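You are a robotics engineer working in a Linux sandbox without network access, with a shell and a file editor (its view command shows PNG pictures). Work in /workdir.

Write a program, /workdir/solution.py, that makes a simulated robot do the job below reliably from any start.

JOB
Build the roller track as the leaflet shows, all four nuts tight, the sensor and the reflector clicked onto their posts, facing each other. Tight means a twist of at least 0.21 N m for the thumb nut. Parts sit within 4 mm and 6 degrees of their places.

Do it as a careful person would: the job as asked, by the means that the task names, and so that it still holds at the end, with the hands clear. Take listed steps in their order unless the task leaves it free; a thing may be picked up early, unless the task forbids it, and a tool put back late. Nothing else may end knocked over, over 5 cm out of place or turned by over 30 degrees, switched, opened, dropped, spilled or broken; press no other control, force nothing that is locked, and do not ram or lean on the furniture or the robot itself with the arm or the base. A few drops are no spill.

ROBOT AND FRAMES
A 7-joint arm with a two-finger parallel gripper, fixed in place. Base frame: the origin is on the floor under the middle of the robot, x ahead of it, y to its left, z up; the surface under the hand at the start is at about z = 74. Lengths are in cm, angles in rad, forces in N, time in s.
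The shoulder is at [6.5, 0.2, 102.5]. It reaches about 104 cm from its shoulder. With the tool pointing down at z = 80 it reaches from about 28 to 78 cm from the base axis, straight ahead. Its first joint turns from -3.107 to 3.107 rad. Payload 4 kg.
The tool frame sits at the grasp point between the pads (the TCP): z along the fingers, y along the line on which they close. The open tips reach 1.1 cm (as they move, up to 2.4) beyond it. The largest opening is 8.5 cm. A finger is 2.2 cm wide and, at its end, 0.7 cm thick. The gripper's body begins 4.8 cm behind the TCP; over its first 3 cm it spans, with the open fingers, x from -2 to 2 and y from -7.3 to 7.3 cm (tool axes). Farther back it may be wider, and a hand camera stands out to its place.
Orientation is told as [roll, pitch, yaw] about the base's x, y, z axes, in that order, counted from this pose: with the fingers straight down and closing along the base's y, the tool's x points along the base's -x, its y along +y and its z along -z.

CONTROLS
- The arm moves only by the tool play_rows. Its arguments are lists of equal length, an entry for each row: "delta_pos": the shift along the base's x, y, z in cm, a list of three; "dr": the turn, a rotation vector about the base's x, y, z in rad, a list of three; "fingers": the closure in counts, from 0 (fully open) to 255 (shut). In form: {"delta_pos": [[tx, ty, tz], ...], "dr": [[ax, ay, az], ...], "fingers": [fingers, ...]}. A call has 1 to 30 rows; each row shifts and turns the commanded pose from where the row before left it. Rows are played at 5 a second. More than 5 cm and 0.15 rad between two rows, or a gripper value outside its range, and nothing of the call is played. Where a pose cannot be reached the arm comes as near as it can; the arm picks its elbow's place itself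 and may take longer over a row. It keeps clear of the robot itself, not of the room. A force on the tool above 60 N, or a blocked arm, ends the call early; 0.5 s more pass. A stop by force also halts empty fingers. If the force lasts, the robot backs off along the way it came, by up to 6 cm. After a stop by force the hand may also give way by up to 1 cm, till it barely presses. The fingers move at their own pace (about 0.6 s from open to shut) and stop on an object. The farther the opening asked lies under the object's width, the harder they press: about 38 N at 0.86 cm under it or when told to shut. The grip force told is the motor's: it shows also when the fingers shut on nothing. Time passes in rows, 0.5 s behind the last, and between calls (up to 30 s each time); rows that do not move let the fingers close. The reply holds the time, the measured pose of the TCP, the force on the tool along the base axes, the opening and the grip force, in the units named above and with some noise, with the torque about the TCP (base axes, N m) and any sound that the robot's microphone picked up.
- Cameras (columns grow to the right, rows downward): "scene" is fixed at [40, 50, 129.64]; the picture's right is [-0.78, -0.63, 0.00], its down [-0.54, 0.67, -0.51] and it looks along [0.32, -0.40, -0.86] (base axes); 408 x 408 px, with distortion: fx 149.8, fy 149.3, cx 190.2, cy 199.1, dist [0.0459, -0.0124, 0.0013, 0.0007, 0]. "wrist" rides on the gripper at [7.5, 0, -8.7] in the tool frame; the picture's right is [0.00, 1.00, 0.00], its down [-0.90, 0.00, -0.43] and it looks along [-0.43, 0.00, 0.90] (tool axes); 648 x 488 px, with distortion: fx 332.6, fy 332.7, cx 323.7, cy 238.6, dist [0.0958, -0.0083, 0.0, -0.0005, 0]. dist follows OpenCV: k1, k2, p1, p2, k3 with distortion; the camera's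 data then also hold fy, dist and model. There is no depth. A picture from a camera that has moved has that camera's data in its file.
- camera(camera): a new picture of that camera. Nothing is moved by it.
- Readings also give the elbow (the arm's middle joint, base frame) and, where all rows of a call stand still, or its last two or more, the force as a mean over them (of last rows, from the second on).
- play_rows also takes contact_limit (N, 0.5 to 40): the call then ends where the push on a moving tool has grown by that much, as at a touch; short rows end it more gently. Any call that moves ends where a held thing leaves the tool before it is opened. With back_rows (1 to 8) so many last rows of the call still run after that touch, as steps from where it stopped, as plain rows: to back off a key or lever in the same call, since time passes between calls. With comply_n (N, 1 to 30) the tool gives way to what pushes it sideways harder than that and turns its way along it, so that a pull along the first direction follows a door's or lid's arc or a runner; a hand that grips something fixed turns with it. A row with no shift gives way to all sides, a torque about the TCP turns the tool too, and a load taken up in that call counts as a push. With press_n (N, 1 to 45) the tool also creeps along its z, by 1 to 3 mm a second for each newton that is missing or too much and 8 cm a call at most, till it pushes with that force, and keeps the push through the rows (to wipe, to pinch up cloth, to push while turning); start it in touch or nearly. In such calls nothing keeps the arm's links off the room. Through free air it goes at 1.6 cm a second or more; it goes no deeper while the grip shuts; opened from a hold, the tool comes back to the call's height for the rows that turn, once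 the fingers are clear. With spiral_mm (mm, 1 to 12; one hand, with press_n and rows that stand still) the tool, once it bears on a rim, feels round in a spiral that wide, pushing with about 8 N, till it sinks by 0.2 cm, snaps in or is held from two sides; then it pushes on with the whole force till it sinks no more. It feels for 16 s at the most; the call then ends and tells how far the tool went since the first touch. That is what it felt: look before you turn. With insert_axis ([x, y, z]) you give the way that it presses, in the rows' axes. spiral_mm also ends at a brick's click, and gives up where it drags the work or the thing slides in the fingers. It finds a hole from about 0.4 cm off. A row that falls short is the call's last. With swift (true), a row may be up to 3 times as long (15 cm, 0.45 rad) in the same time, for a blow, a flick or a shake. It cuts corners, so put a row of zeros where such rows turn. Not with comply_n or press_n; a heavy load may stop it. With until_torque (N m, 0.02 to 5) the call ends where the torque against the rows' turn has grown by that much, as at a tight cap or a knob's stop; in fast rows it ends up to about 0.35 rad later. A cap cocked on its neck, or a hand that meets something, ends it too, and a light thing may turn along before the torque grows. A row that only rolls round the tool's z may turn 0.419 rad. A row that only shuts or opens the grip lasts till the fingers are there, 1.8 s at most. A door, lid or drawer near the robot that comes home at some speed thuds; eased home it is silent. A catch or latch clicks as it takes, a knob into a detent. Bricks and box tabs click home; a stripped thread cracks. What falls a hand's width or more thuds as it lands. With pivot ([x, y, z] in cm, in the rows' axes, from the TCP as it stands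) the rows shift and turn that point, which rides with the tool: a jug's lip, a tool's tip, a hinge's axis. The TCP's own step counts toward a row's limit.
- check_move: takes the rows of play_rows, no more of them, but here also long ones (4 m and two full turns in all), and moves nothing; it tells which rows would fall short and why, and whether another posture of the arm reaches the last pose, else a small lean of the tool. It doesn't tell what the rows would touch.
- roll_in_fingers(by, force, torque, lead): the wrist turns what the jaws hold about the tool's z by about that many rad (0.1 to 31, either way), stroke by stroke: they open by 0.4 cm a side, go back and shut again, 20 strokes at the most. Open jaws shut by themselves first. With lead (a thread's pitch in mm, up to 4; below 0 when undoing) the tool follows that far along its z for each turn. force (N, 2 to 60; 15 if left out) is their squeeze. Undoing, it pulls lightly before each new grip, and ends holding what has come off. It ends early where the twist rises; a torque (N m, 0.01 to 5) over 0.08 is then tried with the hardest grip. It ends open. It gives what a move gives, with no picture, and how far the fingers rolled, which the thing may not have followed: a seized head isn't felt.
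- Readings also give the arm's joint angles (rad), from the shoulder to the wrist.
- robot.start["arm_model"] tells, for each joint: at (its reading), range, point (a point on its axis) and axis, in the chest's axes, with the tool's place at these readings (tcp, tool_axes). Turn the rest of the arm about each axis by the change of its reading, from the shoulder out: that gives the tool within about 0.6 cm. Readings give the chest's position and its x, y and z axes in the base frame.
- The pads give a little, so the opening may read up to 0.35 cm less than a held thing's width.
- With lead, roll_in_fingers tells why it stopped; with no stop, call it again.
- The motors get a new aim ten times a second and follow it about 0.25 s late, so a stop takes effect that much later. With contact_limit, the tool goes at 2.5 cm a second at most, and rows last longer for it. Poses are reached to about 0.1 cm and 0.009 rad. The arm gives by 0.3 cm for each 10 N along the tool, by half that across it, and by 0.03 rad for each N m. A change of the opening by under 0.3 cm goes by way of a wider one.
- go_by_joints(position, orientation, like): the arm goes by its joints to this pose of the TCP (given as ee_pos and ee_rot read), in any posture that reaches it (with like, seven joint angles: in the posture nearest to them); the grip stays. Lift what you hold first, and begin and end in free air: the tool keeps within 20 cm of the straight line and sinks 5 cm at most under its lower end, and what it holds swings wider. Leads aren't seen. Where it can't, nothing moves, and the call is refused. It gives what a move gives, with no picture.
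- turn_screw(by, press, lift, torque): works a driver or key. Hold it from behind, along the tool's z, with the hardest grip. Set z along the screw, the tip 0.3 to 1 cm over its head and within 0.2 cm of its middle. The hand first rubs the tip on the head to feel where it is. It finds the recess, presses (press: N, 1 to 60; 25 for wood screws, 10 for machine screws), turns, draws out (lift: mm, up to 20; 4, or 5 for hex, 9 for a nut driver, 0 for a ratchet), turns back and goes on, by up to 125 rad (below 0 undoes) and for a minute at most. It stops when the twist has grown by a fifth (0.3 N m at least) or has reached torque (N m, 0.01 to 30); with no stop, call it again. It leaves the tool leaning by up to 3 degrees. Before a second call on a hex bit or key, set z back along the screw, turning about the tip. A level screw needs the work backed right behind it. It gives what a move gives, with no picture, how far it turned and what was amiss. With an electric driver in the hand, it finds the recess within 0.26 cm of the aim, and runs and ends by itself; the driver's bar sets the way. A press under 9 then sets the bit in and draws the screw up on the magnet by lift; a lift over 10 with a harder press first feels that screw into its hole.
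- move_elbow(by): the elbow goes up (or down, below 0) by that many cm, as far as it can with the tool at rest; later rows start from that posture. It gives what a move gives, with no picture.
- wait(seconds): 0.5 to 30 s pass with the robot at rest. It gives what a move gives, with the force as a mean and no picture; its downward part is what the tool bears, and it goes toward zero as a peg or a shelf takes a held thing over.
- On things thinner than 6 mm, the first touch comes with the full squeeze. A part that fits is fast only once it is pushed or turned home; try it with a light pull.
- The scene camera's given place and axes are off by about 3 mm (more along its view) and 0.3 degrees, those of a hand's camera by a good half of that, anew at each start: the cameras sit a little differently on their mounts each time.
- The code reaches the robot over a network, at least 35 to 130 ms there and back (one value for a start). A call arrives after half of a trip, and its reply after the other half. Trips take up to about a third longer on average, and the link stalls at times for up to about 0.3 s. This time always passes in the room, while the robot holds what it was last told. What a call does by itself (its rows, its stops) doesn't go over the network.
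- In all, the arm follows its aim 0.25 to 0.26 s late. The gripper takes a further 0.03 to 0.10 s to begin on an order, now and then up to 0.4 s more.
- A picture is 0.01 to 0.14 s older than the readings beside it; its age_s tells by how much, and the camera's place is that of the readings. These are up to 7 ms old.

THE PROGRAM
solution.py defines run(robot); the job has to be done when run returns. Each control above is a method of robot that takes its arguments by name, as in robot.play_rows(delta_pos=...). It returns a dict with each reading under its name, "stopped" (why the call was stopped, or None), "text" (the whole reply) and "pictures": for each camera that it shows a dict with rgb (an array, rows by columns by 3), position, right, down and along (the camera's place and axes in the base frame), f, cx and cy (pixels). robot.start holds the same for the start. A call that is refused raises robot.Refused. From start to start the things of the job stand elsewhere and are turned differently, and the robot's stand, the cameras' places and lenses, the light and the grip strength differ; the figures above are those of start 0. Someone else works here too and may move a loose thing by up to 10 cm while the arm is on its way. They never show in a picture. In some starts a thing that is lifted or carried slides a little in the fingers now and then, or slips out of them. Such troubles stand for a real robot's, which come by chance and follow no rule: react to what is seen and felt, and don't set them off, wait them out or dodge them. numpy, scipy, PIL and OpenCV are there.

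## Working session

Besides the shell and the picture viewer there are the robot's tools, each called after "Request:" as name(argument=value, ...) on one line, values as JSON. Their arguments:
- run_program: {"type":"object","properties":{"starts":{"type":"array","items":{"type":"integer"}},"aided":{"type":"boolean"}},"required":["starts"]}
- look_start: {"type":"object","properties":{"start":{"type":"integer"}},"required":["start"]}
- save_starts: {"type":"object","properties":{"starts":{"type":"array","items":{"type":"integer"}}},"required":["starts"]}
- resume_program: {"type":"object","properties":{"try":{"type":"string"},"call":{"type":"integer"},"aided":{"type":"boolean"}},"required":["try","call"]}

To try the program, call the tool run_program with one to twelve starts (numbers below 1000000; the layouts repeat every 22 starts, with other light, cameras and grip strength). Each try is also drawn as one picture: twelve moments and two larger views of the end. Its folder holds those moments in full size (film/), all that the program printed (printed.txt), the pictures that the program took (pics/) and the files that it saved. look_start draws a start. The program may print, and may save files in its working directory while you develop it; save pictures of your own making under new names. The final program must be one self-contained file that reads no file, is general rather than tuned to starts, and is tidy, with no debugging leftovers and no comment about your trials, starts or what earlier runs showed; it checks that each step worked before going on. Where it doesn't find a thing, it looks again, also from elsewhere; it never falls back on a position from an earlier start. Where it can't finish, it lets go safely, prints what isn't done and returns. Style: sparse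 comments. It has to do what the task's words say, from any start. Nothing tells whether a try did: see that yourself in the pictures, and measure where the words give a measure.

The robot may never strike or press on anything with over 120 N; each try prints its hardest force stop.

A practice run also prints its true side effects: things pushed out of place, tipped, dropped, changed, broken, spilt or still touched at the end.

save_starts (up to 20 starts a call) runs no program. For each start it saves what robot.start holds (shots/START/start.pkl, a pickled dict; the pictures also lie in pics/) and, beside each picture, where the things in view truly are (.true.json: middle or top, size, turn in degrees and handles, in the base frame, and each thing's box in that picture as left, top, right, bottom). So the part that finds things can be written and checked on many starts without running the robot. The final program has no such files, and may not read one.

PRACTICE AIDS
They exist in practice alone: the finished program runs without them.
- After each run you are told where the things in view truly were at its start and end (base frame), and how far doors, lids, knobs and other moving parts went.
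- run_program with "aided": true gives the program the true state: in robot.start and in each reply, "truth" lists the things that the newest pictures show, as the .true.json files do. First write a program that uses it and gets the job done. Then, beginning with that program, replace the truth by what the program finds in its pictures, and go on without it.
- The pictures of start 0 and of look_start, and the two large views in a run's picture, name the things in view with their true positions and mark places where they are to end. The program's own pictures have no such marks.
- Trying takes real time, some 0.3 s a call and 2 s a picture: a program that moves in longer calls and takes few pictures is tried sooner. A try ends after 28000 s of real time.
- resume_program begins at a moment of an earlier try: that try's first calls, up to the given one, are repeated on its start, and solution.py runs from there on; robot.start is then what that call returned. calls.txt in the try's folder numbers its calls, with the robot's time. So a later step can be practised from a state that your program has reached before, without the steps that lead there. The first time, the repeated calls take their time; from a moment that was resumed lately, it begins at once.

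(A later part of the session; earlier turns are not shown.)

```bash
cd /workdir && cat src/c_vision.py
```

```text
# ---------------------------------------------------------------- pictures

def finger_reach(width):
    """How far the finger tips stand beyond the TCP at this opening."""
    return np.sqrt(5.715 ** 2 - (width / 2 - 0.5) ** 2) - 3.27


def gripper_pieces(width):
    """Corner points of the convex pieces of the gripper, in tool axes."""
    y, z = width / 2, finger_reach(width)
    outlines = ((1.1, ((y, z), (y + 0.75, z), (y + 0.75, z - 3.8), (y, z - 3.8))),
                (1.1, ((y + 0.5, z - 0.9), (y + 1.1, z - 1.3), (y + 1.7, z - 3.8), (y + 0.5, z - 3.8))),
                (1.9, ((y + 0.15, z - 4), (y + 1.5, z - 3.8), (y + 3.1, z - 4.7), (6.9, -7.5), (0.7, -8))),
                (3.7, ((0, -6.6), (4.3, -6.6), (4.3, -13), (0, -13))))
    return [np.array([(x, side * a, b) for x in (-half, half) for a, b in outline])
            for side in (-1, 1) for half, outline in outlines]


def camera_pose(data):
    u, _, v = np.linalg.svd(np.c_[data['right'], data['down'], data['along']])
    pose = shift(*data['position'])
    pose[:3, :3] = u @ v
    return pose


class Lens:
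    """What holds for all pictures of the hand camera: its place on the tool, the error of that, and the bench's hue."""

    def __init__(self, on_tool):
        self.on_tool, self.mount = on_tool, np.eye(4)
        self.margin = 31
        self.bench_hue = None


Edges = namedtuple('Edges', 'pixels normal colour rim group mirroring jacobian')
Edges.__doc__ = 'mirroring: for how many pixels inward the surface may show the colours round about.'


class Picture:
    def __init__(self, data, lens, width):
        self.lens, self.told_pose = lens, camera_pose(data)
        self.tool = self.told_pose @ inv(lens.on_tool)
        self.focal = np.array([data['f'], data.get('fy', data['f'])])
        self.middle = np.array([data['cx'], data['cy']])
        self.distortion = data.get('dist', np.zeros(5))
        self.rgb = cv2.GaussianBlur(np.asarray(data['rgb'], np.float32), (0, 0), 0.7)
        self.size = np.array(self.rgb.shape[1::-1])
        self.free = self.unmasked([apply(self.tool, piece) for piece in gripper_pieces(width)], lens.margin)
        self.tints = self.classify()

    @property
    def pose(self):
        return self.told_pose @ self.lens.mount

    def classify(self):
        """Share of each colour class in each pixel, judged against the bench."""
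        logs = np.log(self.rgb + 6)
        red, blue, light = logs[..., 0] - logs[..., 1], logs[..., 2] - logs[..., 1], logs.mean(axis=2)
        if self.lens.bench_hue is None:
            warm = self.free & (red - blue > 0.25) & (blue > -0.6) & (red < 0.5)
            self.lens.bench_hue = np.median(red[warm]), np.median(blue[warm])
        red, blue = red - self.lens.bench_hue[0], blue - self.lens.bench_hue[1]
        bench = self.free & (np.hypot(red, blue) < 0.08)
        light = light - np.percentile(light[bench if bench.mean() > 0.02 else self.free], 60)
        cool = (blue - red) / 2
        grey = ramp(cool, 0.08, 0.15) * ramp(cool, 0.36, 0.29)
        tints = (grey * ramp(light, -0.8, -0.3),
                 ramp(cool, 0.04, 0.14) * ramp(cool, 0.42, 0.34) * ramp(light, -0.1, -0.5),
                 ramp(cool, 0.28, 0.35) * ramp(blue, 0.1, 0.2),
                 ramp(blue, -0.15, -0.45) * ramp(abs(red + 0.05), 0.45, 0.3),
                 ramp(red, 0.15, 0.4),
                 ramp(red, -0.25, -0.45) * ramp(blue, 0.15, 0),
                 ramp(np.hypot(red, blue), 0.18, 0.1) * ramp(light, -1.3, -0.9))
        return (255 * np.array(tints)).astype(np.uint8)

    def project(self, points):
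        q = apply(inv(self.pose), points)
        x, y = np.moveaxis(np.clip(q[..., :2] / np.maximum(q[..., 2:], 0.05), -1.6, 1.6), -1, 0)
        k1, k2, p1, p2, k3 = self.distortion
        r = x * x + y * y
        gain = 1 + r * (k1 + r * (k2 + r * k3))
        bent = x * gain + 2 * p1 * x * y + p2 * (r + 2 * x * x), y * gain + p1 * (r + 2 * y * y) + 2 * p2 * x * y
        return np.stack(bent, axis=-1) * self.focal + self.middle

    def unmasked(self, pieces, margin):
        """The pixels that none of these convex pieces covers."""
        mask = np.zeros(self.size[::-1], np.uint8)
        for corners in pieces:
            pairs = np.array(list(itertools.combinations(corners[::1 + len(corners) // 20], 2)))
            dense = np.concatenate([pairs[:, 0] + s * (pairs[:, 1] - pairs[:, 0]) for s in (0, 0.3, 0.7, 1)])
            cv2.fillConvexPoly(mask, cv2.convexHull(np.int32(self.project(dense).round())), 1)
        mask[[0, -1]] = mask[:, [0, -1]] = 1
        return cv2.dilate(mask, np.ones((margin, margin), np.uint8)) == 0

    def indices(self, pixels):
        return np.moveaxis(np.clip(pixels + 0.5, 0, self.size - 1).astype(int), -1, 0)[::-1]

    def at(self, image, pixels):
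        return image[(..., *self.indices(pixels))]

    def edge_samples(self, shape, pose, others):
        """Where the shape's edges fall, and how they move with its pose and with the camera's mount."""
        camera = self.pose
        eye = camera[:3, 3]
        outline = shape.outline(apply(inv(pose), eye))
        points = apply(pose, outline[0])
        pixels = self.project(points)
        keep = self.at(self.free, pixels)
        for other in others:
            back = inv(other.pose)
            keep[keep] = ~other.shape.hides(apply(back, points[keep]), apply(back, eye))
        points, pixels, local, tangent, outward, colour, rim, group = (a[keep] for a in (points, pixels, *outline))
        slopes = np.stack([(self.project(points + 0.01 * axis) - pixels) / 0.01 for axis in pose[:3, :3].T], axis=2)
        normal = np.einsum('nij,nj->ni', slopes, tangent)[:, ::-1] * (1, -1)
        normal /= norm(normal, axis=1)[:, None]
        normal *= np.where(np.einsum('ni,nij,nj->n', normal, slopes, outward) < 0, -1, 1)[:, None]
        pull = np.einsum('ni,nij->nj', normal, slopes)
        push = -pull @ pose[:3, :3].T @ camera[:3, :3]
        jacobian = np.c_[pull, np.cross(local, pull), push, np.cross(apply(inv(camera), points), push)]
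        mirroring = (shape is STEEL) * (group < 4) * 0.5 * norm(pull, axis=1)
        return Edges(pixels, normal, colour, rim, group, mirroring, jacobian)

    def edge_scores(self, edges, span):
        """Along each normal, in half pixels: how well an edge there suits the colour, and its exact offset."""
        offsets = np.arange(-2 * span - 6, 2 * span + 7) / 2
        spots = (edges.pixels[:, None] + offsets[:, None] * edges.normal[:, None]).astype(np.float32)
        rgb = cv2.remap(self.rgb, spots, None, cv2.INTER_CUBIC, borderMode=cv2.BORDER_REPLICATE)
        slope = norm(rgb[:, 7:-3] - rgb[:, 3:-7], axis=2)
        before, slope, after = slope[:, :-2], slope[:, 1:-1], slope[:, 2:]
        peak = (slope > before) & (slope >= after) & self.at(self.free, spots[:, 6:-6])
        exact = offsets[6:-6] + 0.25 * (before - after) / np.minimum(before - 2 * slope + after, -1e-3)
        tint, deep = (self.tints[(edges.colour[:, None], *self.indices(some))] / 255
                      for some in (spots, spots - (edges.mirroring[:, None] * edges.normal)[:, None]))
        inner = np.max([tint[:, :-12], tint[:, 3:-9], deep[:, 3:-9]], axis=0)
        outer = np.minimum(tint[:, 12:], tint[:, 9:-3])
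        suits = np.where(edges.rim[:, None], (0.25 + 0.75 * inner) * (1 - 0.6 * outer), 0.1 + 0.25 * (inner + outer))
        contrast = ramp((slope - 3) / (rgb[:, 6:-6].mean(axis=2) + 30), 0, 0.2)
        return peak * contrast * suits, exact


def fit(shape, pose, pictures, spread, others=(), mount_spread=(0,) * 6):
    """Moves the shape, within the spread along and about its own axes, until its edges lie on the pictures'."""
    spread = np.r_[spread, mount_spread]
    rng = np.random.default_rng(0)
    moved = np.zeros(12)
    for search in (1, 0.25, 0, 0):
        samples = [picture.edge_samples(shape, pose, others) for picture in pictures]
        edges = Edges(*map(np.concatenate, zip(*samples)))
        if len(edges.pixels) < 12:
            return Thing(shape, pose, 0.0)
        jacobian = edges.jacobian * spread
        span = int(np.clip(2 * search * np.percentile(norm(jacobian, axis=1), 95), 3, 45))
        scores, exact = map(np.vstack, zip(*[picture.edge_scores(sample, span)
                                             for picture, sample in zip(pictures, samples) if len(sample.pixels)]))
        step = coarse_step(scores, jacobian, moved, search, rng) if search else np.zeros(12)
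        for width in (1.5, 1.0, 0.7, 0.7):
            misses = exact - (jacobian @ step)[:, None]
            weights = scores / (1 + (misses / width) ** 2) ** 2
            best = np.arange(len(scores)), weights.argmax(axis=1)
            weighted = jacobian.T * weights[best] * 0.5
            step += np.linalg.solve(weighted @ jacobian + np.eye(12), weighted @ misses[best] - moved - step)
        moved += step
        pose = pose @ nudge((step * spread)[:6])
        pictures[0].lens.mount = pictures[0].lens.mount @ nudge((step * spread)[6:])
    found = (scores * ramp(abs(misses), 2, 1)).max(axis=1)
    weights = np.where(edges.rim, 1, 0.3) / np.sqrt(np.bincount(edges.group)[edges.group])
    return Thing(shape, pose, float(found @ weights / weights.sum()))


def coarse_step(scores, jacobian, moved, search, rng):
    """Cross-entropy search for the step that brings most edge points onto good edges."""
    chosen = slice(None, None, 1 + len(scores) // 500)
    scores, jacobian = scores[chosen].astype(np.float32), jacobian[chosen]
    middle, rows = scores.shape[1] // 2, np.arange(len(scores))
    steps = search * rng.standard_normal((500, 12))
    for share in (0.12, 0.08, 0.05, 0.03, 0.02):
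        blur = max(2.0, share * middle)
        soft = cv2.GaussianBlur(scores, (2 * int(3 * blur) + 1, 1), blur, borderType=cv2.BORDER_CONSTANT)
        soft = np.minimum(soft * blur * 2.5, cv2.dilate(scores, np.ones((1, 2 * int(3 * blur) + 1))))
        columns = np.clip(middle + 0.5 + 2 * steps @ jacobian.T, 0, 2 * middle).astype(int)
        merit = soft[rows, columns].mean(axis=1) - 0.002 * ((steps + moved) ** 2).sum(axis=1)
        elite = steps[np.argsort(-merit)[:30]]
        mixes = rng.integers(0, 30, (2, 270))
        steps = np.vstack([elite, elite[mixes[0] // 2] + 0.5 * rng.standard_normal((270, 1)) * (
            elite[mixes[1]] - elite[mixes[0]]) + 0.3 * elite.std(axis=0) * rng.standard_normal((270, 12))])
        sweeps = np.linspace(-2, 2, 41)[:, None, None] * search * np.eye(12)[:6]
        steps = np.vstack([steps, (elite[0] + sweeps).reshape(-1, 12)])
    return elite[0]


def top_view(pictures, known, colours, grid):
    """The share of each colour at the grid's points, averaged over the pictures that show them."""
    covers = [apply(thing.pose, solid.corners) for thing in known for solid in thing.shape.bulk]
    total, views = np.zeros(1), 0
    for picture in pictures:
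        pixels = picture.project(grid)
        seen = picture.at(picture.free & picture.unmasked(covers, 3), pixels)
        total = total + seen * picture.at(np.array([cv2.blur(picture.tints[c], (3, 3)) for c in colours]), pixels)
        views = views + seen
    return np.float32(total / np.maximum(views, 1) / 255), views > 0


def candidates(shape, pictures, known, bench, centre, radius):
    """Poses at which the shape's footprint best matches its colour, with bench round about."""
    cell = 0.5
    line = np.arange(-radius, radius + cell, cell)
    height = bench + shape.rest + shape.solids[0].centre[2]
    grid = np.stack(np.broadcast_arrays(centre[0] + line, centre[1] + line[:, None], height), axis=2)
    (colour, bare), seen = top_view(pictures, known, (shape.colour, BENCH), grid)
    if shape is NUT:
        colour = seen * (1 - bare + colour) / 2
    reach = int(norm(shape.corners[:, :2], axis=1).max() / cell) + 8
    offsets = np.arange(-reach, reach + 1) * cell
    plane = np.stack(np.broadcast_arrays(offsets, offsets[:, None], 0), axis=2)
    footprint = [solid for solid in shape.bulk if solid.colour == shape.colour][:None if shape is FRAME else 1]

    def mean(image, weights):
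        return cv2.filter2D(np.float32(image), -1, weights / weights.sum(), borderType=cv2.BORDER_CONSTANT)

    best, best_yaw = np.zeros((2, *seen.shape))
    for yaw in np.linspace(0, pi, 1 if shape is NUT else 3 * reach // 2, endpoint=False):
        local = apply(turn(z=-yaw), plane)
        outside = np.min([(abs(local - s.centre) - s.half)[..., :2].max(axis=2) for s in footprint], axis=0)
        inner, ring = ramp(outside, 0.1, -0.4), ramp(outside, 0.3, 0.8) * ramp(outside, 1.8, 1.3)
        around = ramp(outside, 0.8, 1.3) * ramp(outside, 3.5, 3)
        response = mean(colour, inner) - mean(colour + 0.4 * ~seen, ring)
        response *= ramp(mean(bare + 0.6 * ~seen, around), 0.1, 0.45)
        best_yaw[response > best] = yaw
        best = np.maximum(best, response)
    best[~seen | (norm(grid[..., :2], axis=2) > 108)] = 0
    while best.max() > 0.2:
        peak = np.unravel_index(best.argmax(), best.shape)
        pose = shift(*grid[peak][:2], bench + shape.rest) @ turn(z=best_yaw[peak])
        yield pose
        half = abs(shape.corners).max(axis=0)
        best[(abs(apply(inv(pose), grid))[..., :2] < (0.8 * half[0] + 1, half[1] + 1)).all(axis=2)] = 0


def refit(shape, pose, pictures, others, turns=1, slack=1.0):
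    """The best fit of a resting thing near this pose, tried in several turns about its upright."""
    spread = np.multiply(slack, shape.spread)
    tries = [fit(shape, pose @ turn(z=2 * pi * k / turns), pictures, spread, others) for k in range(turns)]
    best = max(tries, key=lambda thing: thing.quality)
    if best.quality > 0.2:
        best = max(best, fit(shape, best.pose, pictures, spread, others), key=lambda thing: thing.quality)
    return best


def levelled(thing, bench):
    """A roller put exactly on the bench or on its rack, if it lies about there."""
    for rest in ROLLER_RESTS if thing.shape in ROLLERS else ():
        if abs(thing.place[2] - bench - rest) < 0.4 and abs(thing.pose[2, 0]) < 0.04:
            return Thing(thing.shape, shift(*thing.place[:2], bench + rest) @ turn(z=heading(thing.pose[:, 0])), thing.quality)
    return thing


def detect(shape, count, pictures, known, bench, centre, radius):
    found = []
    for pose in itertools.islice(candidates(shape, pictures, known, bench, centre, radius), count + 4):
        thing = refit(shape, pose, pictures, known, shape.turns)
        if thing.quality > GOOD_FIT and all(other.distance(thing.place) > 0.5 for other in found + list(known)):
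            found.append(levelled(thing, bench))
    return sorted(found, key=lambda thing: -thing.quality)[:count]


def detect_stand(pictures, known, bench, centre):
    """The stand on which the leaflet leans, in a list that is empty if it isn't seen."""
    for foot in itertools.islice(candidates(STAND, pictures, known, bench, centre, 65), 6):
        if foot[:2, 1] @ (foot[:2, 3] - centre[:2]) < 0:
            foot = foot @ turn(z=pi)
        leaflet = refit(LEAFLET, foot @ shift(y=-9.5) @ turn(x=LEAFLET_LEAN), pictures, known)
        if leaflet.quality > 0.6:
            return [Thing(STAND, leaflet.pose @ turn(x=-LEAFLET_LEAN) @ shift(y=9.5))]
    return []


def facing(thing, picture):
    """The sensor or reflector turned so that its window is where the picture shows it; None if neither side shows."""
    window = next(solid for solid in thing.shape.solids if solid.mark)
    patch = window.centre + 0.6 * window.half * np.array(list(itertools.product(np.linspace(-1, 1, 7), [0], (-1, 0, 1))))
    for pose, other in itertools.permutations((thing.pose, thing.pose @ turn(z=pi))):
        eye = apply(inv(pose), picture.pose[:3, 3]) - window.centre
        pixels = picture.project(apply(pose, patch))
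        pixels = pixels[picture.at(picture.free, pixels)]
        if eye[1] * np.sign(window.centre[1]) > 0.25 * norm(eye) and len(pixels) > 8:
            plain = picture.at(picture.tints[thing.shape.colour], pixels).mean() > 128
            return Thing(thing.shape, other if plain else pose, thing.quality)
    return None
```

```bash
cd /workdir && cat src/d_arm.py src/e_planner.py
```

```text
# ---------------------------------------------------------------- the arm

SHOULDER = np.array([6.0, 0.0, 102.48])
UPPER_ARM, FOREARM, HAND = 42.08, 31.43, 30.95
STRETCH = 72.8
DOWN = turn(x=pi)


class Mishap(Exception):
    """A step did not go as planned."""


def posed(position, rotation):
    """Stacks of poses from positions and a scipy rotation."""
    poses = np.tile(np.eye(4), (len(position), 1, 1))
    poses[:, :3, 3], poses[:, :3, :3] = position, rotation.as_matrix()
    return poses


def wrists(poses):
    """The wrist centres seen from the shoulder, and the least and most radius that is easy at their heights."""
    wrist = poses[:, :3, 3] - HAND * poses[:, :3, 2] - SHOULDER
    squares = np.array([26, FOREARM, STRETCH])[:, None] ** 2 - (wrist[:, 2] - np.array([0, 41.6, 0])[:, None]) ** 2
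    folded, upright, stretched = np.sqrt(np.maximum(squares, 0))
    return wrist, np.maximum(folded, 5 + upright), stretched


def joints(poses):
    """Joint angles with the elbow up."""
    wrist = wrists(poses)[0]
    swing = np.arctan2(wrist[:, 1], wrist[:, 0])
    elbow = np.arccos(np.clip(((wrist ** 2).sum(axis=1) - UPPER_ARM ** 2 - FOREARM ** 2) / (2 * UPPER_ARM * FOREARM), -1, 1))
    lift = np.arctan2(norm(wrist[:, :2], axis=1), wrist[:, 2])
    lift -= np.arctan2(FOREARM * np.sin(elbow), UPPER_ARM + FOREARM * np.cos(elbow))
    hand = Rotation.from_euler('YZ', np.c_[-lift - elbow, -swing]).as_matrix() @ poses[:, :3, :3] * (-1, -1, 1)
    return np.c_[swing, lift, 0 * lift, elbow, -np.arctan2(hand[:, 1, 2], hand[:, 0, 2]),
                 np.arccos(np.clip(hand[:, 2, 2], -1, 1)), -np.arctan2(hand[:, 2, 1], -hand[:, 2, 0])]


def strain(poses):
    """How awkward each tool pose is for the arm; infinite where it is out of reach."""
    wrist, least, most = wrists(poses)
    radius, angles = norm(wrist[:, :2], axis=1), abs(joints(poses))
    within = (least < radius) & (radius < most) & (angles[:, 4:] < (1.5, 1.95, 2.75)).all(axis=1) & (angles[:, 5] > 0.25)
    return np.where(within, ramp(radius - most, -2, 0) + ramp(angles[:, 6], 2, 2.75) + 0.05 * angles[:, 6], np.inf)


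def pulled_into_reach(poses):
    wrist, least, most = wrists(poses)
    radius = norm(wrist[:, :2], axis=1)
    poses = poses.copy()
    poses[:, :2, 3] += wrist[:, :2] * (np.clip(radius, least + 0.01, most - 0.01) / radius - 1)[:, None]
    return poses


def polar(pose):
    """Azimuth, radius, height, lean (two numbers) and spin of a tool pose."""
    offset = pose[:3, 3] - SHOULDER
    local = turn(z=-heading(offset)) @ pose
    lean = np.cross(-Z, local[:3, 2])
    lean *= np.arccos(np.clip(-local[2, 2], -1, 1)) / max(norm(lean), 1e-9)
    last_joint = joints(pose[None])[0, 6]
    spin = last_joint + wrap(heading((turn(*-lean) @ local)[:, 0]) - last_joint)
    return np.array([heading(offset), norm(offset[:2]), pose[2, 3], lean[0], lean[1], spin])


def from_polar(azimuth, radius, height, lean_x=0, lean_y=0, spin=0):
    return shift(*SHOULDER[:2], height) @ turn(z=azimuth) @ shift(radius) @ turn(lean_x, lean_y) @ turn(z=spin) @ DOWN


def between(start, end, shares):
    spins = Rotation.from_rotvec(np.outer(shares, rotation_vector(end @ inv(start))))
    return posed(start[:3, 3] + np.outer(shares, (end - start)[:3, 3]), spins * Rotation.from_matrix(start[:3, :3]))


def line(start, end, step):
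    """Poses on the straight way, at most a step apart."""
    count = int(max(norm((end - start)[:3, 3]), norm(rotation_vector(end @ inv(start))) / 0.03) / step) + 1
    return between(start, end, np.arange(1, count + 1) / count)


def finger_counts(width):
    return int(np.clip(round(30 * (8.5 - width)), 0, 255))


class Arm:
    def __init__(self, robot):
        self.robot, self.fingers, self.sounds = robot, 0, ''
        self.note(robot.start)

    def note(self, reply):
        self.reply, self.width = reply, reply['grip_width']
        self.sounds += str(reply.get('heard') or '')
        self.tool = posed([reply['ee_pos']], Rotation.from_euler('xyz', reply['ee_rot']))[0] @ turn(y=pi)
        return reply

    def play(self, poses, **options):
        """One row for each pose, counted from the measured pose. Returns why it was stopped, or None."""
        path = np.concatenate([[self.tool], poses])
        shifts = np.diff(path[:, :3, 3], axis=0)
        turns = Rotation.from_matrix(path[1:, :3, :3] @ path[:-1, :3, :3].transpose(0, 2, 1)).as_rotvec()
        for k in range(0, len(shifts), 30):
            rows = shifts[k:k + 30].tolist()
            self.note(self.robot.play_rows(delta_pos=rows, dr=turns[k:k + 30].tolist(),
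                                           fingers=[self.fingers] * len(rows), **options))
            if self.reply['stopped']:
                break
        return self.reply['stopped']

    def follow(self, poses, step=4.5, **options):
        return self.play(np.concatenate([line(a, b, step) for a, b in zip([self.tool, *poses], poses)]), **options)

    def move(self, goal, step=4.5, **options):
        return self.follow([goal], step, **options)

    def feel(self, goal, force=4.0, step=0.2):
        """Goes slowly towards the goal; tells whether it touched something."""
        return bool(self.move(goal, step, contact_limit=force))

    def settle(self, goal, points=np.zeros((1, 3)), tolerance=0.07):
        """Corrects the pose until these points, in tool axes, are where the goal puts them."""
        for share in (1, 1, 0.6, 0.5, 0.5, 0.4, 0.4, 0.4):
            miss = apply(self.tool, points) - apply(goal, points)
            if norm(miss * (1, 1, 0.5), axis=1).max() < tolerance and norm(rotation_vector(goal @ inv(self.tool))) < 0.012:
                return
            self.move(between(self.tool, goal, [share])[0], 2)

    def rise(self, height, step=4.5):
        self.follow(pulled_into_reach(line(self.tool, shift(z=height) @ self.tool, step)), 4.9)

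    def open_to(self, width):
        self.fingers = finger_counts(width)
        self.play([self.tool])

    def take_posture(self):
        """Brings the arm into its elbow-up posture."""
        azimuth = polar(self.tool)[0]
        for radius, height, aside in ((52, 112, 0), (56, 114, -0.5), (56, 114, 0.5), (45, 104, 0), (60, 122, 0)):
            goal = from_polar(azimuth + aside, radius, height, 0, -0.38)
            angles = Rotation.from_matrix((goal @ turn(y=pi))[:3, :3]).as_euler('xyz')
            try:
                return self.note(self.robot.go_by_joints(position=goal[:3, 3].tolist(), orientation=angles.tolist(),
                                                         like=joints(goal[None])[0].tolist()))
            except self.robot.Refused:
                continue
        raise Mishap('the arm cannot take its working posture')

    def mind_elbow(self):
        if abs(self.reply['joint angles'][2]) > 0.9:
            self.note(self.robot.move_elbow(by=20))


# ---------------------------------------------------------------- planning

Grasp = namedtuple('Grasp', 'cost pick hold width opening')
Grasp.__doc__ = 'pick and hold: the tool in the axes of the part as it lies, and as it is set down.'


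def filled(corners, count):
    """Points on all lines between these corners."""
    pairs = np.array(list(itertools.combinations(corners, 2)))
    return np.concatenate([pairs[:, 0] + s * (pairs[:, 1] - pairs[:, 0]) for s in np.linspace(0, 1, count)])


@functools.lru_cache(None)
def hand_points(opening):
    """Points on the finger ends, and on the rest of the hand with its camera, in tool axes."""
    pieces = gripper_pieces(opening)
    camera = np.array(list(itertools.product((3, 10), (-4, 4), (-7.5, -12))))
    wrist = np.array(list(itertools.product((-4.6, 4.6), (-4.6, 4.6), (-13, -31))))
    ends, rest = pieces[0:2] + pieces[4:6], pieces[2:4] + pieces[6:8] + [camera, wrist]
    return tuple(np.unique(np.concatenate([filled(p, 5) for p in part]).round(2), axis=0) for part in (ends, rest))


def tip_corners(width):
    return np.array(list(itertools.product((-1.1, 1.1), (-width / 2 - 0.7, width / 2 + 0.7), [finger_reach(width)])))


def spread_over(poses, points):
    return points @ poses[:, :3, :3].transpose(0, 2, 1) + poses[:, None, :3, 3]


class Relief:
    """The heights of the known things, as a map of the bench."""
    CELL, SIZE = 0.2, 1200

    def __init__(self, things, bench):
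        self.bench = bench
        heights = np.full((self.SIZE, self.SIZE), bench - 0.5, np.float32)
        hulls = [apply(thing.pose, solid.corners) for thing in things for solid in thing.shape.bulk]
        for corners in sorted(hulls, key=lambda corners: corners[:, 2].max()):
            cv2.fillConvexPoly(heights, cv2.convexHull(self.cells(corners)), corners[:, 2].max())
        self.widened = {0: heights}

    def cells(self, points):
        return np.clip(points[..., :2] / self.CELL + (self.SIZE + 1) / 2, 0, self.SIZE - 1).astype(np.int32)

    def clearance(self, points, margin):
        """How far the lowest of the points (last but one axis) stays over the things, widened by the margin."""
        if margin not in self.widened:
            size = 2 * round(margin / self.CELL) + 1
            self.widened[margin] = cv2.dilate(self.widened[0], cv2.getStructuringElement(cv2.MORPH_ELLIPSE, (size, size)))
        cells = self.cells(points)
        return (points[..., 2] - self.widened[margin][cells[..., 1], cells[..., 0]]).min(axis=-1)


def hand_cost(poses, width, opening, relief):
    """How awkward and how tight each pose is for a hand that grips or lets go there."""
    cost = strain(poses)
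    within = np.isfinite(cost)
    gap = spread_over(poses[within], tip_corners(width))[..., 2].min(axis=1) - relief.bench
    cost[within] += np.where(gap < 0.05, np.inf, 2 * ramp(gap, 0.35, 0))
    ends, rest = hand_points(round(opening, 1))
    ends = ends + (finger_reach(width) - finger_reach(opening)) * Z
    for points, over, penalties in ((ends, 0.2, (np.inf, 3, 1, 0.3)), (rest, 0.5, (np.inf, np.inf, 2, 1))):
        within = np.isfinite(cost)
        points = spread_over(poses[within], points)
        for margin, penalty in zip((0, 0.2, 0.6, 1.2), penalties):
            cost[within] += np.where(relief.clearance(points, margin) < over, penalty, 0)
    return cost


def both_ways(*values):
    return (0, *values, *(-value for value in values))


def grasp_family(shape, final):
    """Height of the grip on the part, depths of the tips past it, offsets along it, yaws, most pitch, most roll.

    A final grasp is fit to mount the part; the others only serve to lay it elsewhere.
    """
    if shape in ROLLERS:
        if final:
            return 0, (0.95, 0.7), both_ways(1, 2, 3.5), (0, pi), 0.6, 0.5
        return 0, (0.95, 0.7, 0.45, 0.25), both_ways(2, 4, 6), (0, pi), 0.8, 0.5
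    if shape is STOP:
        return 1.7, (0.9,), both_ways(1, 2, 3.5), (0, pi), 0.5 if final else 0.8, 0 if final else 0.2
    if shape is RAIL:
        if final:
            return 0.3, (0.6, 0.3), (2.5, 3.5, 4.5), (0, pi), 0.5, 0
        return 0.3, (0.6, 0.3), both_ways(2, 4, 6, 8), (0, pi), 0.8, 0.4
    if shape is NUT:
        return 0.2, (0.65, 0.35, 0.1), (0,), np.arange(24) * pi / 12, 0.1 if final else 1, 0
    if final:
        return 0.9, (0.9,), (0,), (pi / 2, -pi / 2), 0.5, 0
    return 0.9, (0.9,), (0,), (pi / 2, -pi / 2, 0, pi), 0.8, 0.3


def grasps(thing, final, relief):
    """The ways to pick the thing up, the best first."""
    shape = thing.shape
    height, depths, offsets, yaws, most_pitch, most_roll = grasp_family(shape, final)
    pitches = [p for p in both_ways(0.03, 0.06, 0.1, 0.15, 0.22, *np.arange(3, 11) / 10) if abs(p) <= most_pitch]
    rolls = [r for r in both_ways(0.1, 0.2, 0.3, 0.4, 0.5) if abs(r) <= most_roll]
    depth, offset, roll, pitch = np.array(list(itertools.product(depths, offsets, rolls, pitches))).T
    base = 4 * abs(pitch) + 0.4 * (abs(offset) - min(np.abs(offsets))) + 4 * (depths[0] - depth)
    base += abs(roll) * (4 if shape in ROLLERS else 15)
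    own = Relief([thing], 0)
    found = {}
    for yaw in yaws:
        across = apply(turn(z=-yaw), shape.corners)[:, 1]
        width = 2.8 if shape is NUT else round(np.ptp(across), 1)
        grip = np.c_[offset, 0 * offset + (across.min() + across.max()) / 2, 0 * offset + height]
        picks, holds = (turn(z=yaw) @ posed(grip, Rotation.from_euler('XY', np.c_[r, pitch])) @ DOWN
                        @ posed(np.outer(depth - finger_reach(width), Z), Rotation.identity()) for r in (roll, 0 * roll))
        poses = thing.pose @ picks
        lowest = spread_over(poses, tip_corners(width))[..., 2].min(axis=1)
        rough = np.where(lowest > relief.bench + 0.05, base + strain(poses), np.inf)
        order = np.argsort(rough)[:min(np.isfinite(rough).sum(), 400)]
        order = order[own.clearance(spread_over(poses[order], hand_points(width)[1]), 0) > 0.2]
        for slack, penalty in ((1.5, 0), (0.9, 0.8)):
            cost = base[order] + penalty + hand_cost(poses[order], width, width + slack, relief)
            for price, k in zip(cost, order):
                kind = round(4 * yaw * shape.symmetry / (2 * pi)) % 4, depth[k], offset[k], pitch[k]
                if price < (found[kind].cost if kind in found else np.inf):
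                    found[kind] = Grasp(price, picks[k], holds[k], width, width + slack)
    return sorted(found.values(), key=lambda grasp: grasp.cost)[:200]


def alike(shape, goal):
    """The poses in which a part sits just as it does in this one."""
    return [goal @ turn(z=2 * pi * k / shape.symmetry) for k in range(shape.symmetry)]


def best_transfer(options, goals, relief):
    """The cheapest (cost, grasp, goal) with which the hand can also let go at a goal, or None."""
    found = []
    for width in {grasp.width for grasp in options}:
        some = [grasp for grasp in options if grasp.width == width]
        holds, base = np.array([grasp.hold for grasp in some]), np.array([grasp.cost for grasp in some])
        for goal in goals:
            cost = base + hand_cost(goal @ holds, width, width + RELEASE, relief)
            found.append((cost.min(), some[cost.argmin()], goal))
    return min((entry for entry in found if entry[0] < np.inf), key=lambda entry: entry[0], default=None)


def route(start, goal, points, relief):
    """Poses that lead these points (tool axes) from start to goal, no higher than the things on the way ask."""
    a, b = polar(start), polar(goal)
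    count = int(max(abs(b - a) * (0.25 * max(a[1], b[1]), 0.25, 0, 9, 9, 9))) + 2
    share = np.linspace(0, 1, count)[:, None]
    plans = []
    for pull in (0, 6, 12):
        rows = a + share * (b - a)
        rows[:, 1] -= pull * np.sin(pi * share[:, 0]) * ramp(rows[:, 1], 45, 60)
        poses = pulled_into_reach(np.array([from_polar(*row) for row in rows]))
        floor = poses[:, 2, 3] + 1.5 - relief.clearance(spread_over(poses, points), 2.0)
        plans.append((max(floor.max(), min(a[2], b[2])), pull, poses))
    cruise, _, poses = min(plans, key=lambda plan: plan[0] + 0.2 * plan[1])
    poses[:, 2, 3] = np.maximum(np.linspace(a[2], b[2], count), cruise)
    legs = line(start, poses[0], 4), poses, poses[[-1, -1]], line(poses[-1], goal, 4)
    return pulled_into_reach(np.concatenate(legs))
```

```bash
cd /workdir && cat src/f_bench.py src/g_job.py
```

```text
# ---------------------------------------------------------------- finding and moving things

class Bench:
    """What is known of the things on the bench, and the ways to look at them and to move them."""

    def __init__(self, robot):
        self.robot, self.arm = robot, Arm(robot)
        self.lens = Lens(inv(self.arm.tool) @ camera_pose(robot.start['pictures']['wrist']))
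        self.height = 74.0
        self.frame, self.built = None, []
        self.stand, self.loose, self.snags, self.free_spots = [], [], [], []
        self.held = self.grasp = self.home = None

    def fixed(self):
        if self.frame is None:
            return []
        return [self.frame] + self.stand + [Thing(place.shape, self.frame.pose @ place.pose) for place in self.built]

    def others(self, thing=None):
        return self.fixed() + [other for other in self.loose if other is not thing]

    def relief(self, without=None):
        return Relief(self.others(without) + self.snags, self.height)

    def look(self):
        return Picture(self.robot.camera(camera='wrist')['pictures']['wrist'], self.lens, self.arm.width)

    def travel(self, goal, opening=None):
        arm = self.arm
        points = list(hand_points(round(max(arm.width, opening or 0), 1)))
        if self.held:
            points.append(apply(self.held.pose, self.held.shape.edges[::5, :3]))
        if opening:
            arm.fingers = finger_counts(opening)
        stopped = arm.follow(route(arm.tool, goal, np.vstack(points), self.relief()))
        self.check_hold()
        if stopped:
            raise Mishap(f'the arm was stopped on its way: {stopped}')
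        arm.mind_elbow()

    def look_from(self, pose):
        self.travel(pose, 8.5)
        return self.look()

    # -- the scene as a whole

    def frame_views(self):
        azimuth, radius = polar(self.frame.pose)[:2]
        return [self.look_from(from_polar(azimuth, radius, self.height + 23.5, spin=spin) @ shift(2))
                for spin in (-2.3, -0.8, 0.8, 2.3)]

    def check_frame(self, picture):
        """Measures the frame anew if it fits the picture clearly better elsewhere."""
        still, moved = (fit(FRAME, self.frame.pose, [picture], (way, way, 0, 0, 0, way / 30), self.others()[1:])
                        for way in (0.05, 0.5))
        if moved.quality > still.quality + 0.08 and norm(moved.pose - still.pose) > 0.2:
            self.frame = fit(FRAME, moved.pose, self.frame_views(), (0.4, 0.4, 0, 0, 0, 0.015), self.others()[1:])

    def find_frame(self):
        """Finds the frame, and learns from it how the camera sits on the hand."""
        azimuth = polar(self.arm.tool)[0]
        for height, aside in itertools.product((112, 104), (0, 0.5, -0.5, 1.0, -1.0, 1.6, -1.6)):
            picture = self.look_from(from_polar(azimuth + aside, 56, height, 0, -0.38))
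            for found in detect(FRAME, 1, [picture], [], self.height, picture.tool[:3, 3], 50):
                self.frame = found
                pictures = [picture] + self.frame_views()
                self.frame = fit(FRAME, shift(z=self.height - found.place[2]) @ found.pose, pictures,
                                 (0.3, 0.3, 0, 0, 0, 0.01), self.fixed()[1:],
                                 mount_spread=(0.15, 0.15, 0.15, 0.003, 0.003, 0.003))
                if self.frame.quality > 0.45:
                    self.lens.margin = 7
                    return
                self.frame, self.lens.mount = None, np.eye(4)
        raise Mishap('the frame was not found')

    def survey(self, variant=0):
        """Looks over the whole bench and finds all parts that are not built in yet."""
        azimuth = polar(self.frame.pose)[0] + (0, 0.25, -0.25)[variant % 3]
        asides, lower = np.array((0.9, 0.3, -0.3, -0.9)), 4 * (variant % 3)
        views = [from_polar(azimuth + aside, 48, 110 - lower) for aside in asides]
        views += [from_polar(azimuth - aside, 65, 113 - lower, 0, -0.44) for aside in asides]
        pictures = [self.look_from(view) for view in views]
        centre, self.loose = self.frame.place, []
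        self.stand = self.stand or detect_stand(pictures, self.fixed(), self.height, centre)
        for shape in (RAIL, STOP, STEEL, BRAKE, SENSOR, REFLECTOR, NUT):
            count = sum(place.shape is shape for place in PLACES) - sum(place.shape is shape for place in self.built)
            if count:
                self.loose += detect(shape, count, pictures, self.others(), self.height, centre, 70)
        if not len(self.free_spots):
            self.free_spots = self.bare_spots(pictures)

    def bare_spots(self, pictures):
        """Points, 1 cm apart, at which there is only bench under the known things."""
        steps = np.arange(-90, 91.0)
        grid = np.stack(np.broadcast_arrays(steps, steps[:, None], self.height), axis=2)
        (bare,), seen = top_view(pictures, self.others(), (BENCH,), grid)
        in_view = (norm(grid[..., :2], axis=2) > 25) & (norm(grid - self.frame.place, axis=2) < 62)
        free = in_view & (cv2.blur(np.float32(bare + ~seen), (5, 5)) > 0.75)
        for thing in self.loose:
            if thing.shape in ROLLERS and thing.place[2] > self.height + 2:
                free &= (abs(apply(inv(thing.pose), grid))[..., :2] > (8, 9)).any(axis=2)
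        return grid[free]

    # -- single things

    def replace(self, thing, found):
        self.loose = [found if other is thing else other for other in self.loose if found or other is not thing]
        return found

    def inspect(self, thing, grasp):
        """Measures the thing from close by; searches round about if it is no longer there."""
        shape, others = thing.shape, self.others(thing)
        tool = thing.pose @ grasp.pick
        picture = self.look_from(tool @ shift(z=-11 - 0.5 * shape.corners[:, 0].max()))
        found = refit(shape, thing.pose, [picture], others, slack=0.6 * LEVEL)
        if found.quality < 0.45:
            pictures = [picture, self.look_from(tool @ shift(z=-26))]
            nearby = detect(shape, 1, pictures, others, self.height, thing.place, 22)
            found = max([levelled(refit(shape, thing.pose, pictures, others), self.height)] + nearby, key=lambda thing: thing.quality)
            if found.quality < GOOD_FIT:
                self.replace(thing, None)
                raise Mishap(f'the {shape.name} is not where it was')
        self.replace(thing, found)
        if norm(found.place - thing.place) > 3:
            raise Mishap(f'the {shape.name} has been moved')
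        return self.replace(found, self.find_window(found, picture)) if shape in (SENSOR, REFLECTOR) else found

    def find_window(self, thing, picture):
        """Tells the front of the sensor or reflector from its back."""
        views = np.array([thing.pose @ turn(z=yaw + aside) @ turn(y=lean) @ DOWN @ shift(z=-13)
                          for yaw in (pi / 2, -pi / 2) for aside in (0, 0.6, -0.6) for lean in (0.3, 0.1)])
        views = pulled_into_reach(views)
        for view in views[np.argsort(strain(views))]:
            turned = facing(thing, picture)
            if turned:
                return refit(thing.shape, turned.pose, [picture], self.others(thing), slack=0.3)
            picture = self.look_from(view)
        raise Mishap(f'the front of the {thing.shape.name} cannot be seen')

    def pick(self, thing, grasp):
        arm, shape = self.arm, thing.shape
        tips = apply(thing.pose @ grasp.pick, tip_corners(grasp.opening))
        over = shift(z=thing.place[2] + shape.corners[:, 2].max() + 1.0 - tips[:, 2].min())
        self.travel(over @ thing.pose @ grasp.pick, grasp.opening)
        found = fit(shape, thing.pose, [self.look()], 0.3 * LEVEL * shape.spread, self.others(thing))
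        if found.quality < POOR_FIT or norm(found.place - thing.place) > 0.8:
            raise Mishap(f'the {shape.name} is not where it was')
        thing = self.replace(thing, found)
        goal = thing.pose @ grasp.pick
        arm.settle(pulled_into_reach((over @ goal)[None])[0], tolerance=0.12)
        if not arm.feel(goal, step=0.3):
            arm.settle(goal, tolerance=0.1)
        elif arm.tool[2, 3] - goal[2, 3] < 0.5:
            arm.open_to(grasp.width + 0.3)
            arm.feel(goal)
        else:
            self.snags += [Thing(SNAG, shift(*tip)) for tip in apply(arm.tool, tip_corners(grasp.opening))]
            raise Mishap(f'something is in the way of the fingers at the {shape.name}')
        arm.open_to(0)
        if not -0.45 < arm.width - grasp.width < 0.7:
            arm.open_to(grasp.opening)
            raise Mishap(f'the fingers missed the {shape.name}')
        miss = (inv(arm.tool) @ goal)[:3, 3]
        self.held, self.grasp, self.home = Thing(shape, shift(miss[0], 0, miss[2]) @ inv(grasp.hold)), grasp, thing
        self.replace(thing, None)
        arm.rise(3, 1.5)
        self.check_hold()

    def check_hold(self):
        if self.held and self.arm.width < 0.5:
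            shape, self.held = self.held.shape, None
            self.loose.append(self.home)
            raise Mishap(f'the {shape.name} slipped out of the fingers')

    def gauge(self):
        """Measures how the part sits in the fingers. Returns the picture."""
        picture, held = self.look(), self.held
        closing = abs(held.pose[1, :3])
        spread = np.r_[0.5 - 0.42 * closing, 0.01 + 0.06 * closing]
        found = fit(held.shape, picture.tool @ held.pose, [picture], spread)
        if found.quality > 0.3:
            pose = inv(picture.tool) @ found.pose
            moved, sight = pose[:3, 3] - held.place, held.place - self.lens.on_tool[:3, 3]
            depth = sight * (moved @ sight) / (sight @ sight)
            if held.shape in SMALL_PARTS and norm(moved - depth) < 0.18 and norm(depth) < 0.55:
                pose[:3, 3] -= depth  # the grip tells a small part's distance better than the picture
            self.held = Thing(held.shape, pose, found.quality)
        return picture

    def holding_at(self, pose, lift=0.0):
        """The tool pose that holds the part this far over that pose."""
        return shift(z=lift) @ pose @ inv(self.held.pose)

    def let_go(self):
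        self.held = None
        self.arm.open_to(self.grasp.width + RELEASE)
        self.arm.rise(4, 1)

    def put_down(self, pose):
        shape = self.held.shape
        self.travel(self.holding_at(pose, 2.5))
        self.gauge()
        self.arm.move(self.holding_at(pose, 1.2))
        self.arm.feel(self.holding_at(pose, -0.8), 3)
        self.loose.append(Thing(shape, pose))
        self.let_go()

    def resting_poses(self, thing, goal):
        """Free poses on the bench within easy reach, the handiest first."""
        shape, relief = thing.shape, self.relief(thing)
        spots = self.free_spots[(self.free_spots[:, :2] % 2 == 0).all(axis=1)]
        radii = norm(spots[:, :2] - SHOULDER[:2], axis=1)
        rest = -shape.corners[:, 2].min()
        turns = np.arange(-6, 6) * pi / 6 if shape is not NUT else [0]
        spots, turns = np.repeat(spots[(radii > 36) & (radii < 68)], len(turns), axis=0), np.array(turns)
        turns = np.resize(turns, len(spots))
        yaws = turns + np.arctan2(spots[:, 1], spots[:, 0] - SHOULDER[0]) + heading(goal[:2, 0]) - polar(goal)[0]
        poses = posed(spots + rest * Z, Rotation.from_rotvec(np.outer(yaws, Z)))
        half = shape.corners.max(axis=0) + (1.5, 1.5, 0)
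        outline = spread_over(poses, filled(half * [(1, 1, 0), (1, -1, 0), (-1, -1, 0), (-1, 1, 0)], 9) - rest * Z)
        free = relief.clearance(outline, 2.0) > 0
        free[free] = KDTree(self.free_spots).query(outline[free])[0].max(axis=1) < 0.8
        order = np.argsort(norm(spots - thing.place, axis=1) + 6 * abs(turns))
        chosen = []
        for pose in poses[order[free[order]]]:
            if all(norm(pose[:3, 3] - other[:3, 3]) > 5 or pose[:3, 0] @ other[:3, 0] < 0.8 for other in chosen):
                chosen.append(pose)
                yield pose

    def plan(self, thing, goals):
        """(cost, grasp, goal) for mounting the thing at once, or None."""
        relief = self.relief(thing)
        return best_transfer(grasps(thing, True, relief), goals, relief)

    def restage(self, thing, goals):
        """Lays the thing down where it can be gripped for mounting."""
        relief = self.relief(thing)
        options = grasps(thing, False, relief)
        for pose in itertools.islice(self.resting_poses(thing, goals[0]), 40 if options else 0):
            first = best_transfer(options, alike(thing.shape, pose), relief)
            if first and best_transfer(grasps(Thing(thing.shape, pose), True, relief), goals, relief):
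                self.pick(thing, first[1])
                return self.put_down(first[2])
        self.snags = []
        raise Mishap(f'no way was found to grip the {thing.shape.name}')

    def fetch(self, place):
        """Takes up a part for this place. Returns its pose there, in frame axes."""
        goals = alike(place.shape, self.frame.pose @ place.pose)
        for _ in range(3):
            choices = []
            for thing in self.loose:
                if thing.shape is place.shape:
                    cost, grasp, _ = self.plan(thing, goals) or (None, None, None)
                    if grasp is None:
                        spare = Grasp(20, DOWN, DOWN, 0, 0)
                        grasp = (grasps(thing, False, self.relief(thing)) + [spare])[0]
                        cost = 20 + grasp.cost
                    choices.append((cost, thing, grasp))
            if not choices:
                raise Mishap(f'no {place.shape.name} is in sight')
            thing = self.inspect(*min(choices, key=lambda choice: choice[0])[1:])
            plan = self.plan(thing, goals)
            if plan:
                self.pick(thing, plan[1])
                return inv(self.frame.pose) @ plan[2]
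            self.restage(thing, goals)
        raise Mishap(f'the {place.shape.name} cannot be gripped for mounting')


# ---------------------------------------------------------------- the job

class Job(Bench):
    def align(self, place, pose):
        """Holds the part just over its entry, measuring it and the frame in one picture. Returns its pose when home."""
        self.travel(self.holding_at(self.frame.pose @ pose, place.entry + 1.8))
        picture = self.gauge()
        others = self.others()[1:] + [Thing(place.shape, picture.tool @ self.held.pose)]
        frame = fit(FRAME, self.frame.pose, [picture], (0.1, 0.1, 0, 0, 0, 0.003), others)
        home = (frame if frame.quality > POOR_FIT else self.frame).pose @ pose
        ends = np.outer((-0.7, 0.7), X) * place.shape.corners[:, 0].max()
        self.arm.settle(self.holding_at(home, place.entry + 0.35), apply(self.held.pose, ends))
        self.check_hold()
        return home

    def gap(self, home):
        return apply(self.arm.tool, self.held.place)[2] - home[2, 3]

    def search(self, force, width=3):
        """Feels round in a spiral until the part sinks, then pushes it down."""
        self.arm.play([self.arm.tool], press_n=force, spiral_mm=width, insert_axis=[0, 0, -1])
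        self.check_hold()

    def lay_in(self, home):
        self.arm.feel(self.holding_at(home, -0.2))
        if self.gap(home) > 0.3:
            self.search(9)
        return self.gap(home) < 0.3

    def click_on(self, home):
        arm = self.arm
        arm.sounds = ''
        arm.feel(self.holding_at(home, 0.3))
        self.search(20)
        if self.gap(home) > 0.45 and 'snap' not in arm.sounds:
            return False
        arm.play([arm.tool])
        return arm.feel(shift(z=0.8) @ arm.tool, 4, 0.08)

    def screw_on(self, home):
        arm = self.arm
        arm.feel(self.holding_at(home, 0.4), 3)
        self.search(6)
        if not 0.25 < self.gap(home) < 1.1:
            return False
        self.held = None
        arm.open_to(self.grasp.width + RELEASE)
        reach = (arm.tool[2, 3] - home[2, 3]) / arm.tool[2, 2]
        arm.settle(shift(*(home[:3, 3] + reach * arm.tool[:3, 2] - arm.tool[:3, 3])) @ arm.tool)
        for _ in range(6):
            reply = arm.note(self.robot.roll_in_fingers(by=15, force=15, torque=0.3, lead=1))
            if 'twist' in (reply['stopped'] or '') or arm.width < 2:
                break
        arm.open_to(0)
        arm.move(arm.tool @ turn(z=0.15), 0.4, until_torque=0.25)
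        return True

    def seen_at(self, place, pictures):
        """How well the pictures show the part at its place."""
        home = self.frame.pose @ place.pose
        others = [other for other in self.others() if norm(other.place - home[:3, 3]) > 0.1]
        return fit(place.shape, home, pictures, (0.15, 0.1, 0.1, 0, 0.01, 0.01), others).quality

    def check_place(self, place):
        for back in (8, 14):
            picture = self.look_from(self.arm.tool @ shift(z=-back))
            self.check_frame(picture)
            if self.seen_at(place, [picture]) > POOR_FIT:
                return
        raise Mishap(f'{place.name} does not sit in its place')

    def mount(self, place):
        seat = {NUT: self.screw_on, SENSOR: self.click_on, REFLECTOR: self.click_on}.get(place.shape, self.lay_in)
        pose = self.fetch(place)
        if not any(seat(self.align(place, pose)) for _ in range(4)):
            raise Mishap(f'{place.name} does not go into its place')
        self.let_go()
        self.check_place(place)
        self.built.append(place)

    def make_safe(self):
        """Lays down what the hand holds, and lifts the hand clear."""
        self.arm.rise(4, 1)
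        if self.held:
            self.put_down(self.home.pose)

    def build(self):
        self.arm.take_posture()
        self.find_frame()
        self.survey()
        for place in PLACES:
            for attempt in range(5):
                try:
                    if not any(thing.shape is place.shape for thing in self.loose):
                        self.survey(attempt)
                    self.mount(place)
                    break
                except Mishap as mishap:
                    print(f'{place.name}: {mishap}')
                    self.make_safe()
            else:
                raise Mishap(f'gave up on {place.name}')


def run(robot):
    job = Job(robot)
    try:
        job.build()
    except (Mishap, robot.Refused) as trouble:
        print(trouble)
    job.make_safe()
    missing = [place.name for place in PLACES if not any(place is done for done in job.built)]
    print('Not done: ' + ', '.join(missing) if missing else 'The roller track is built.')
```

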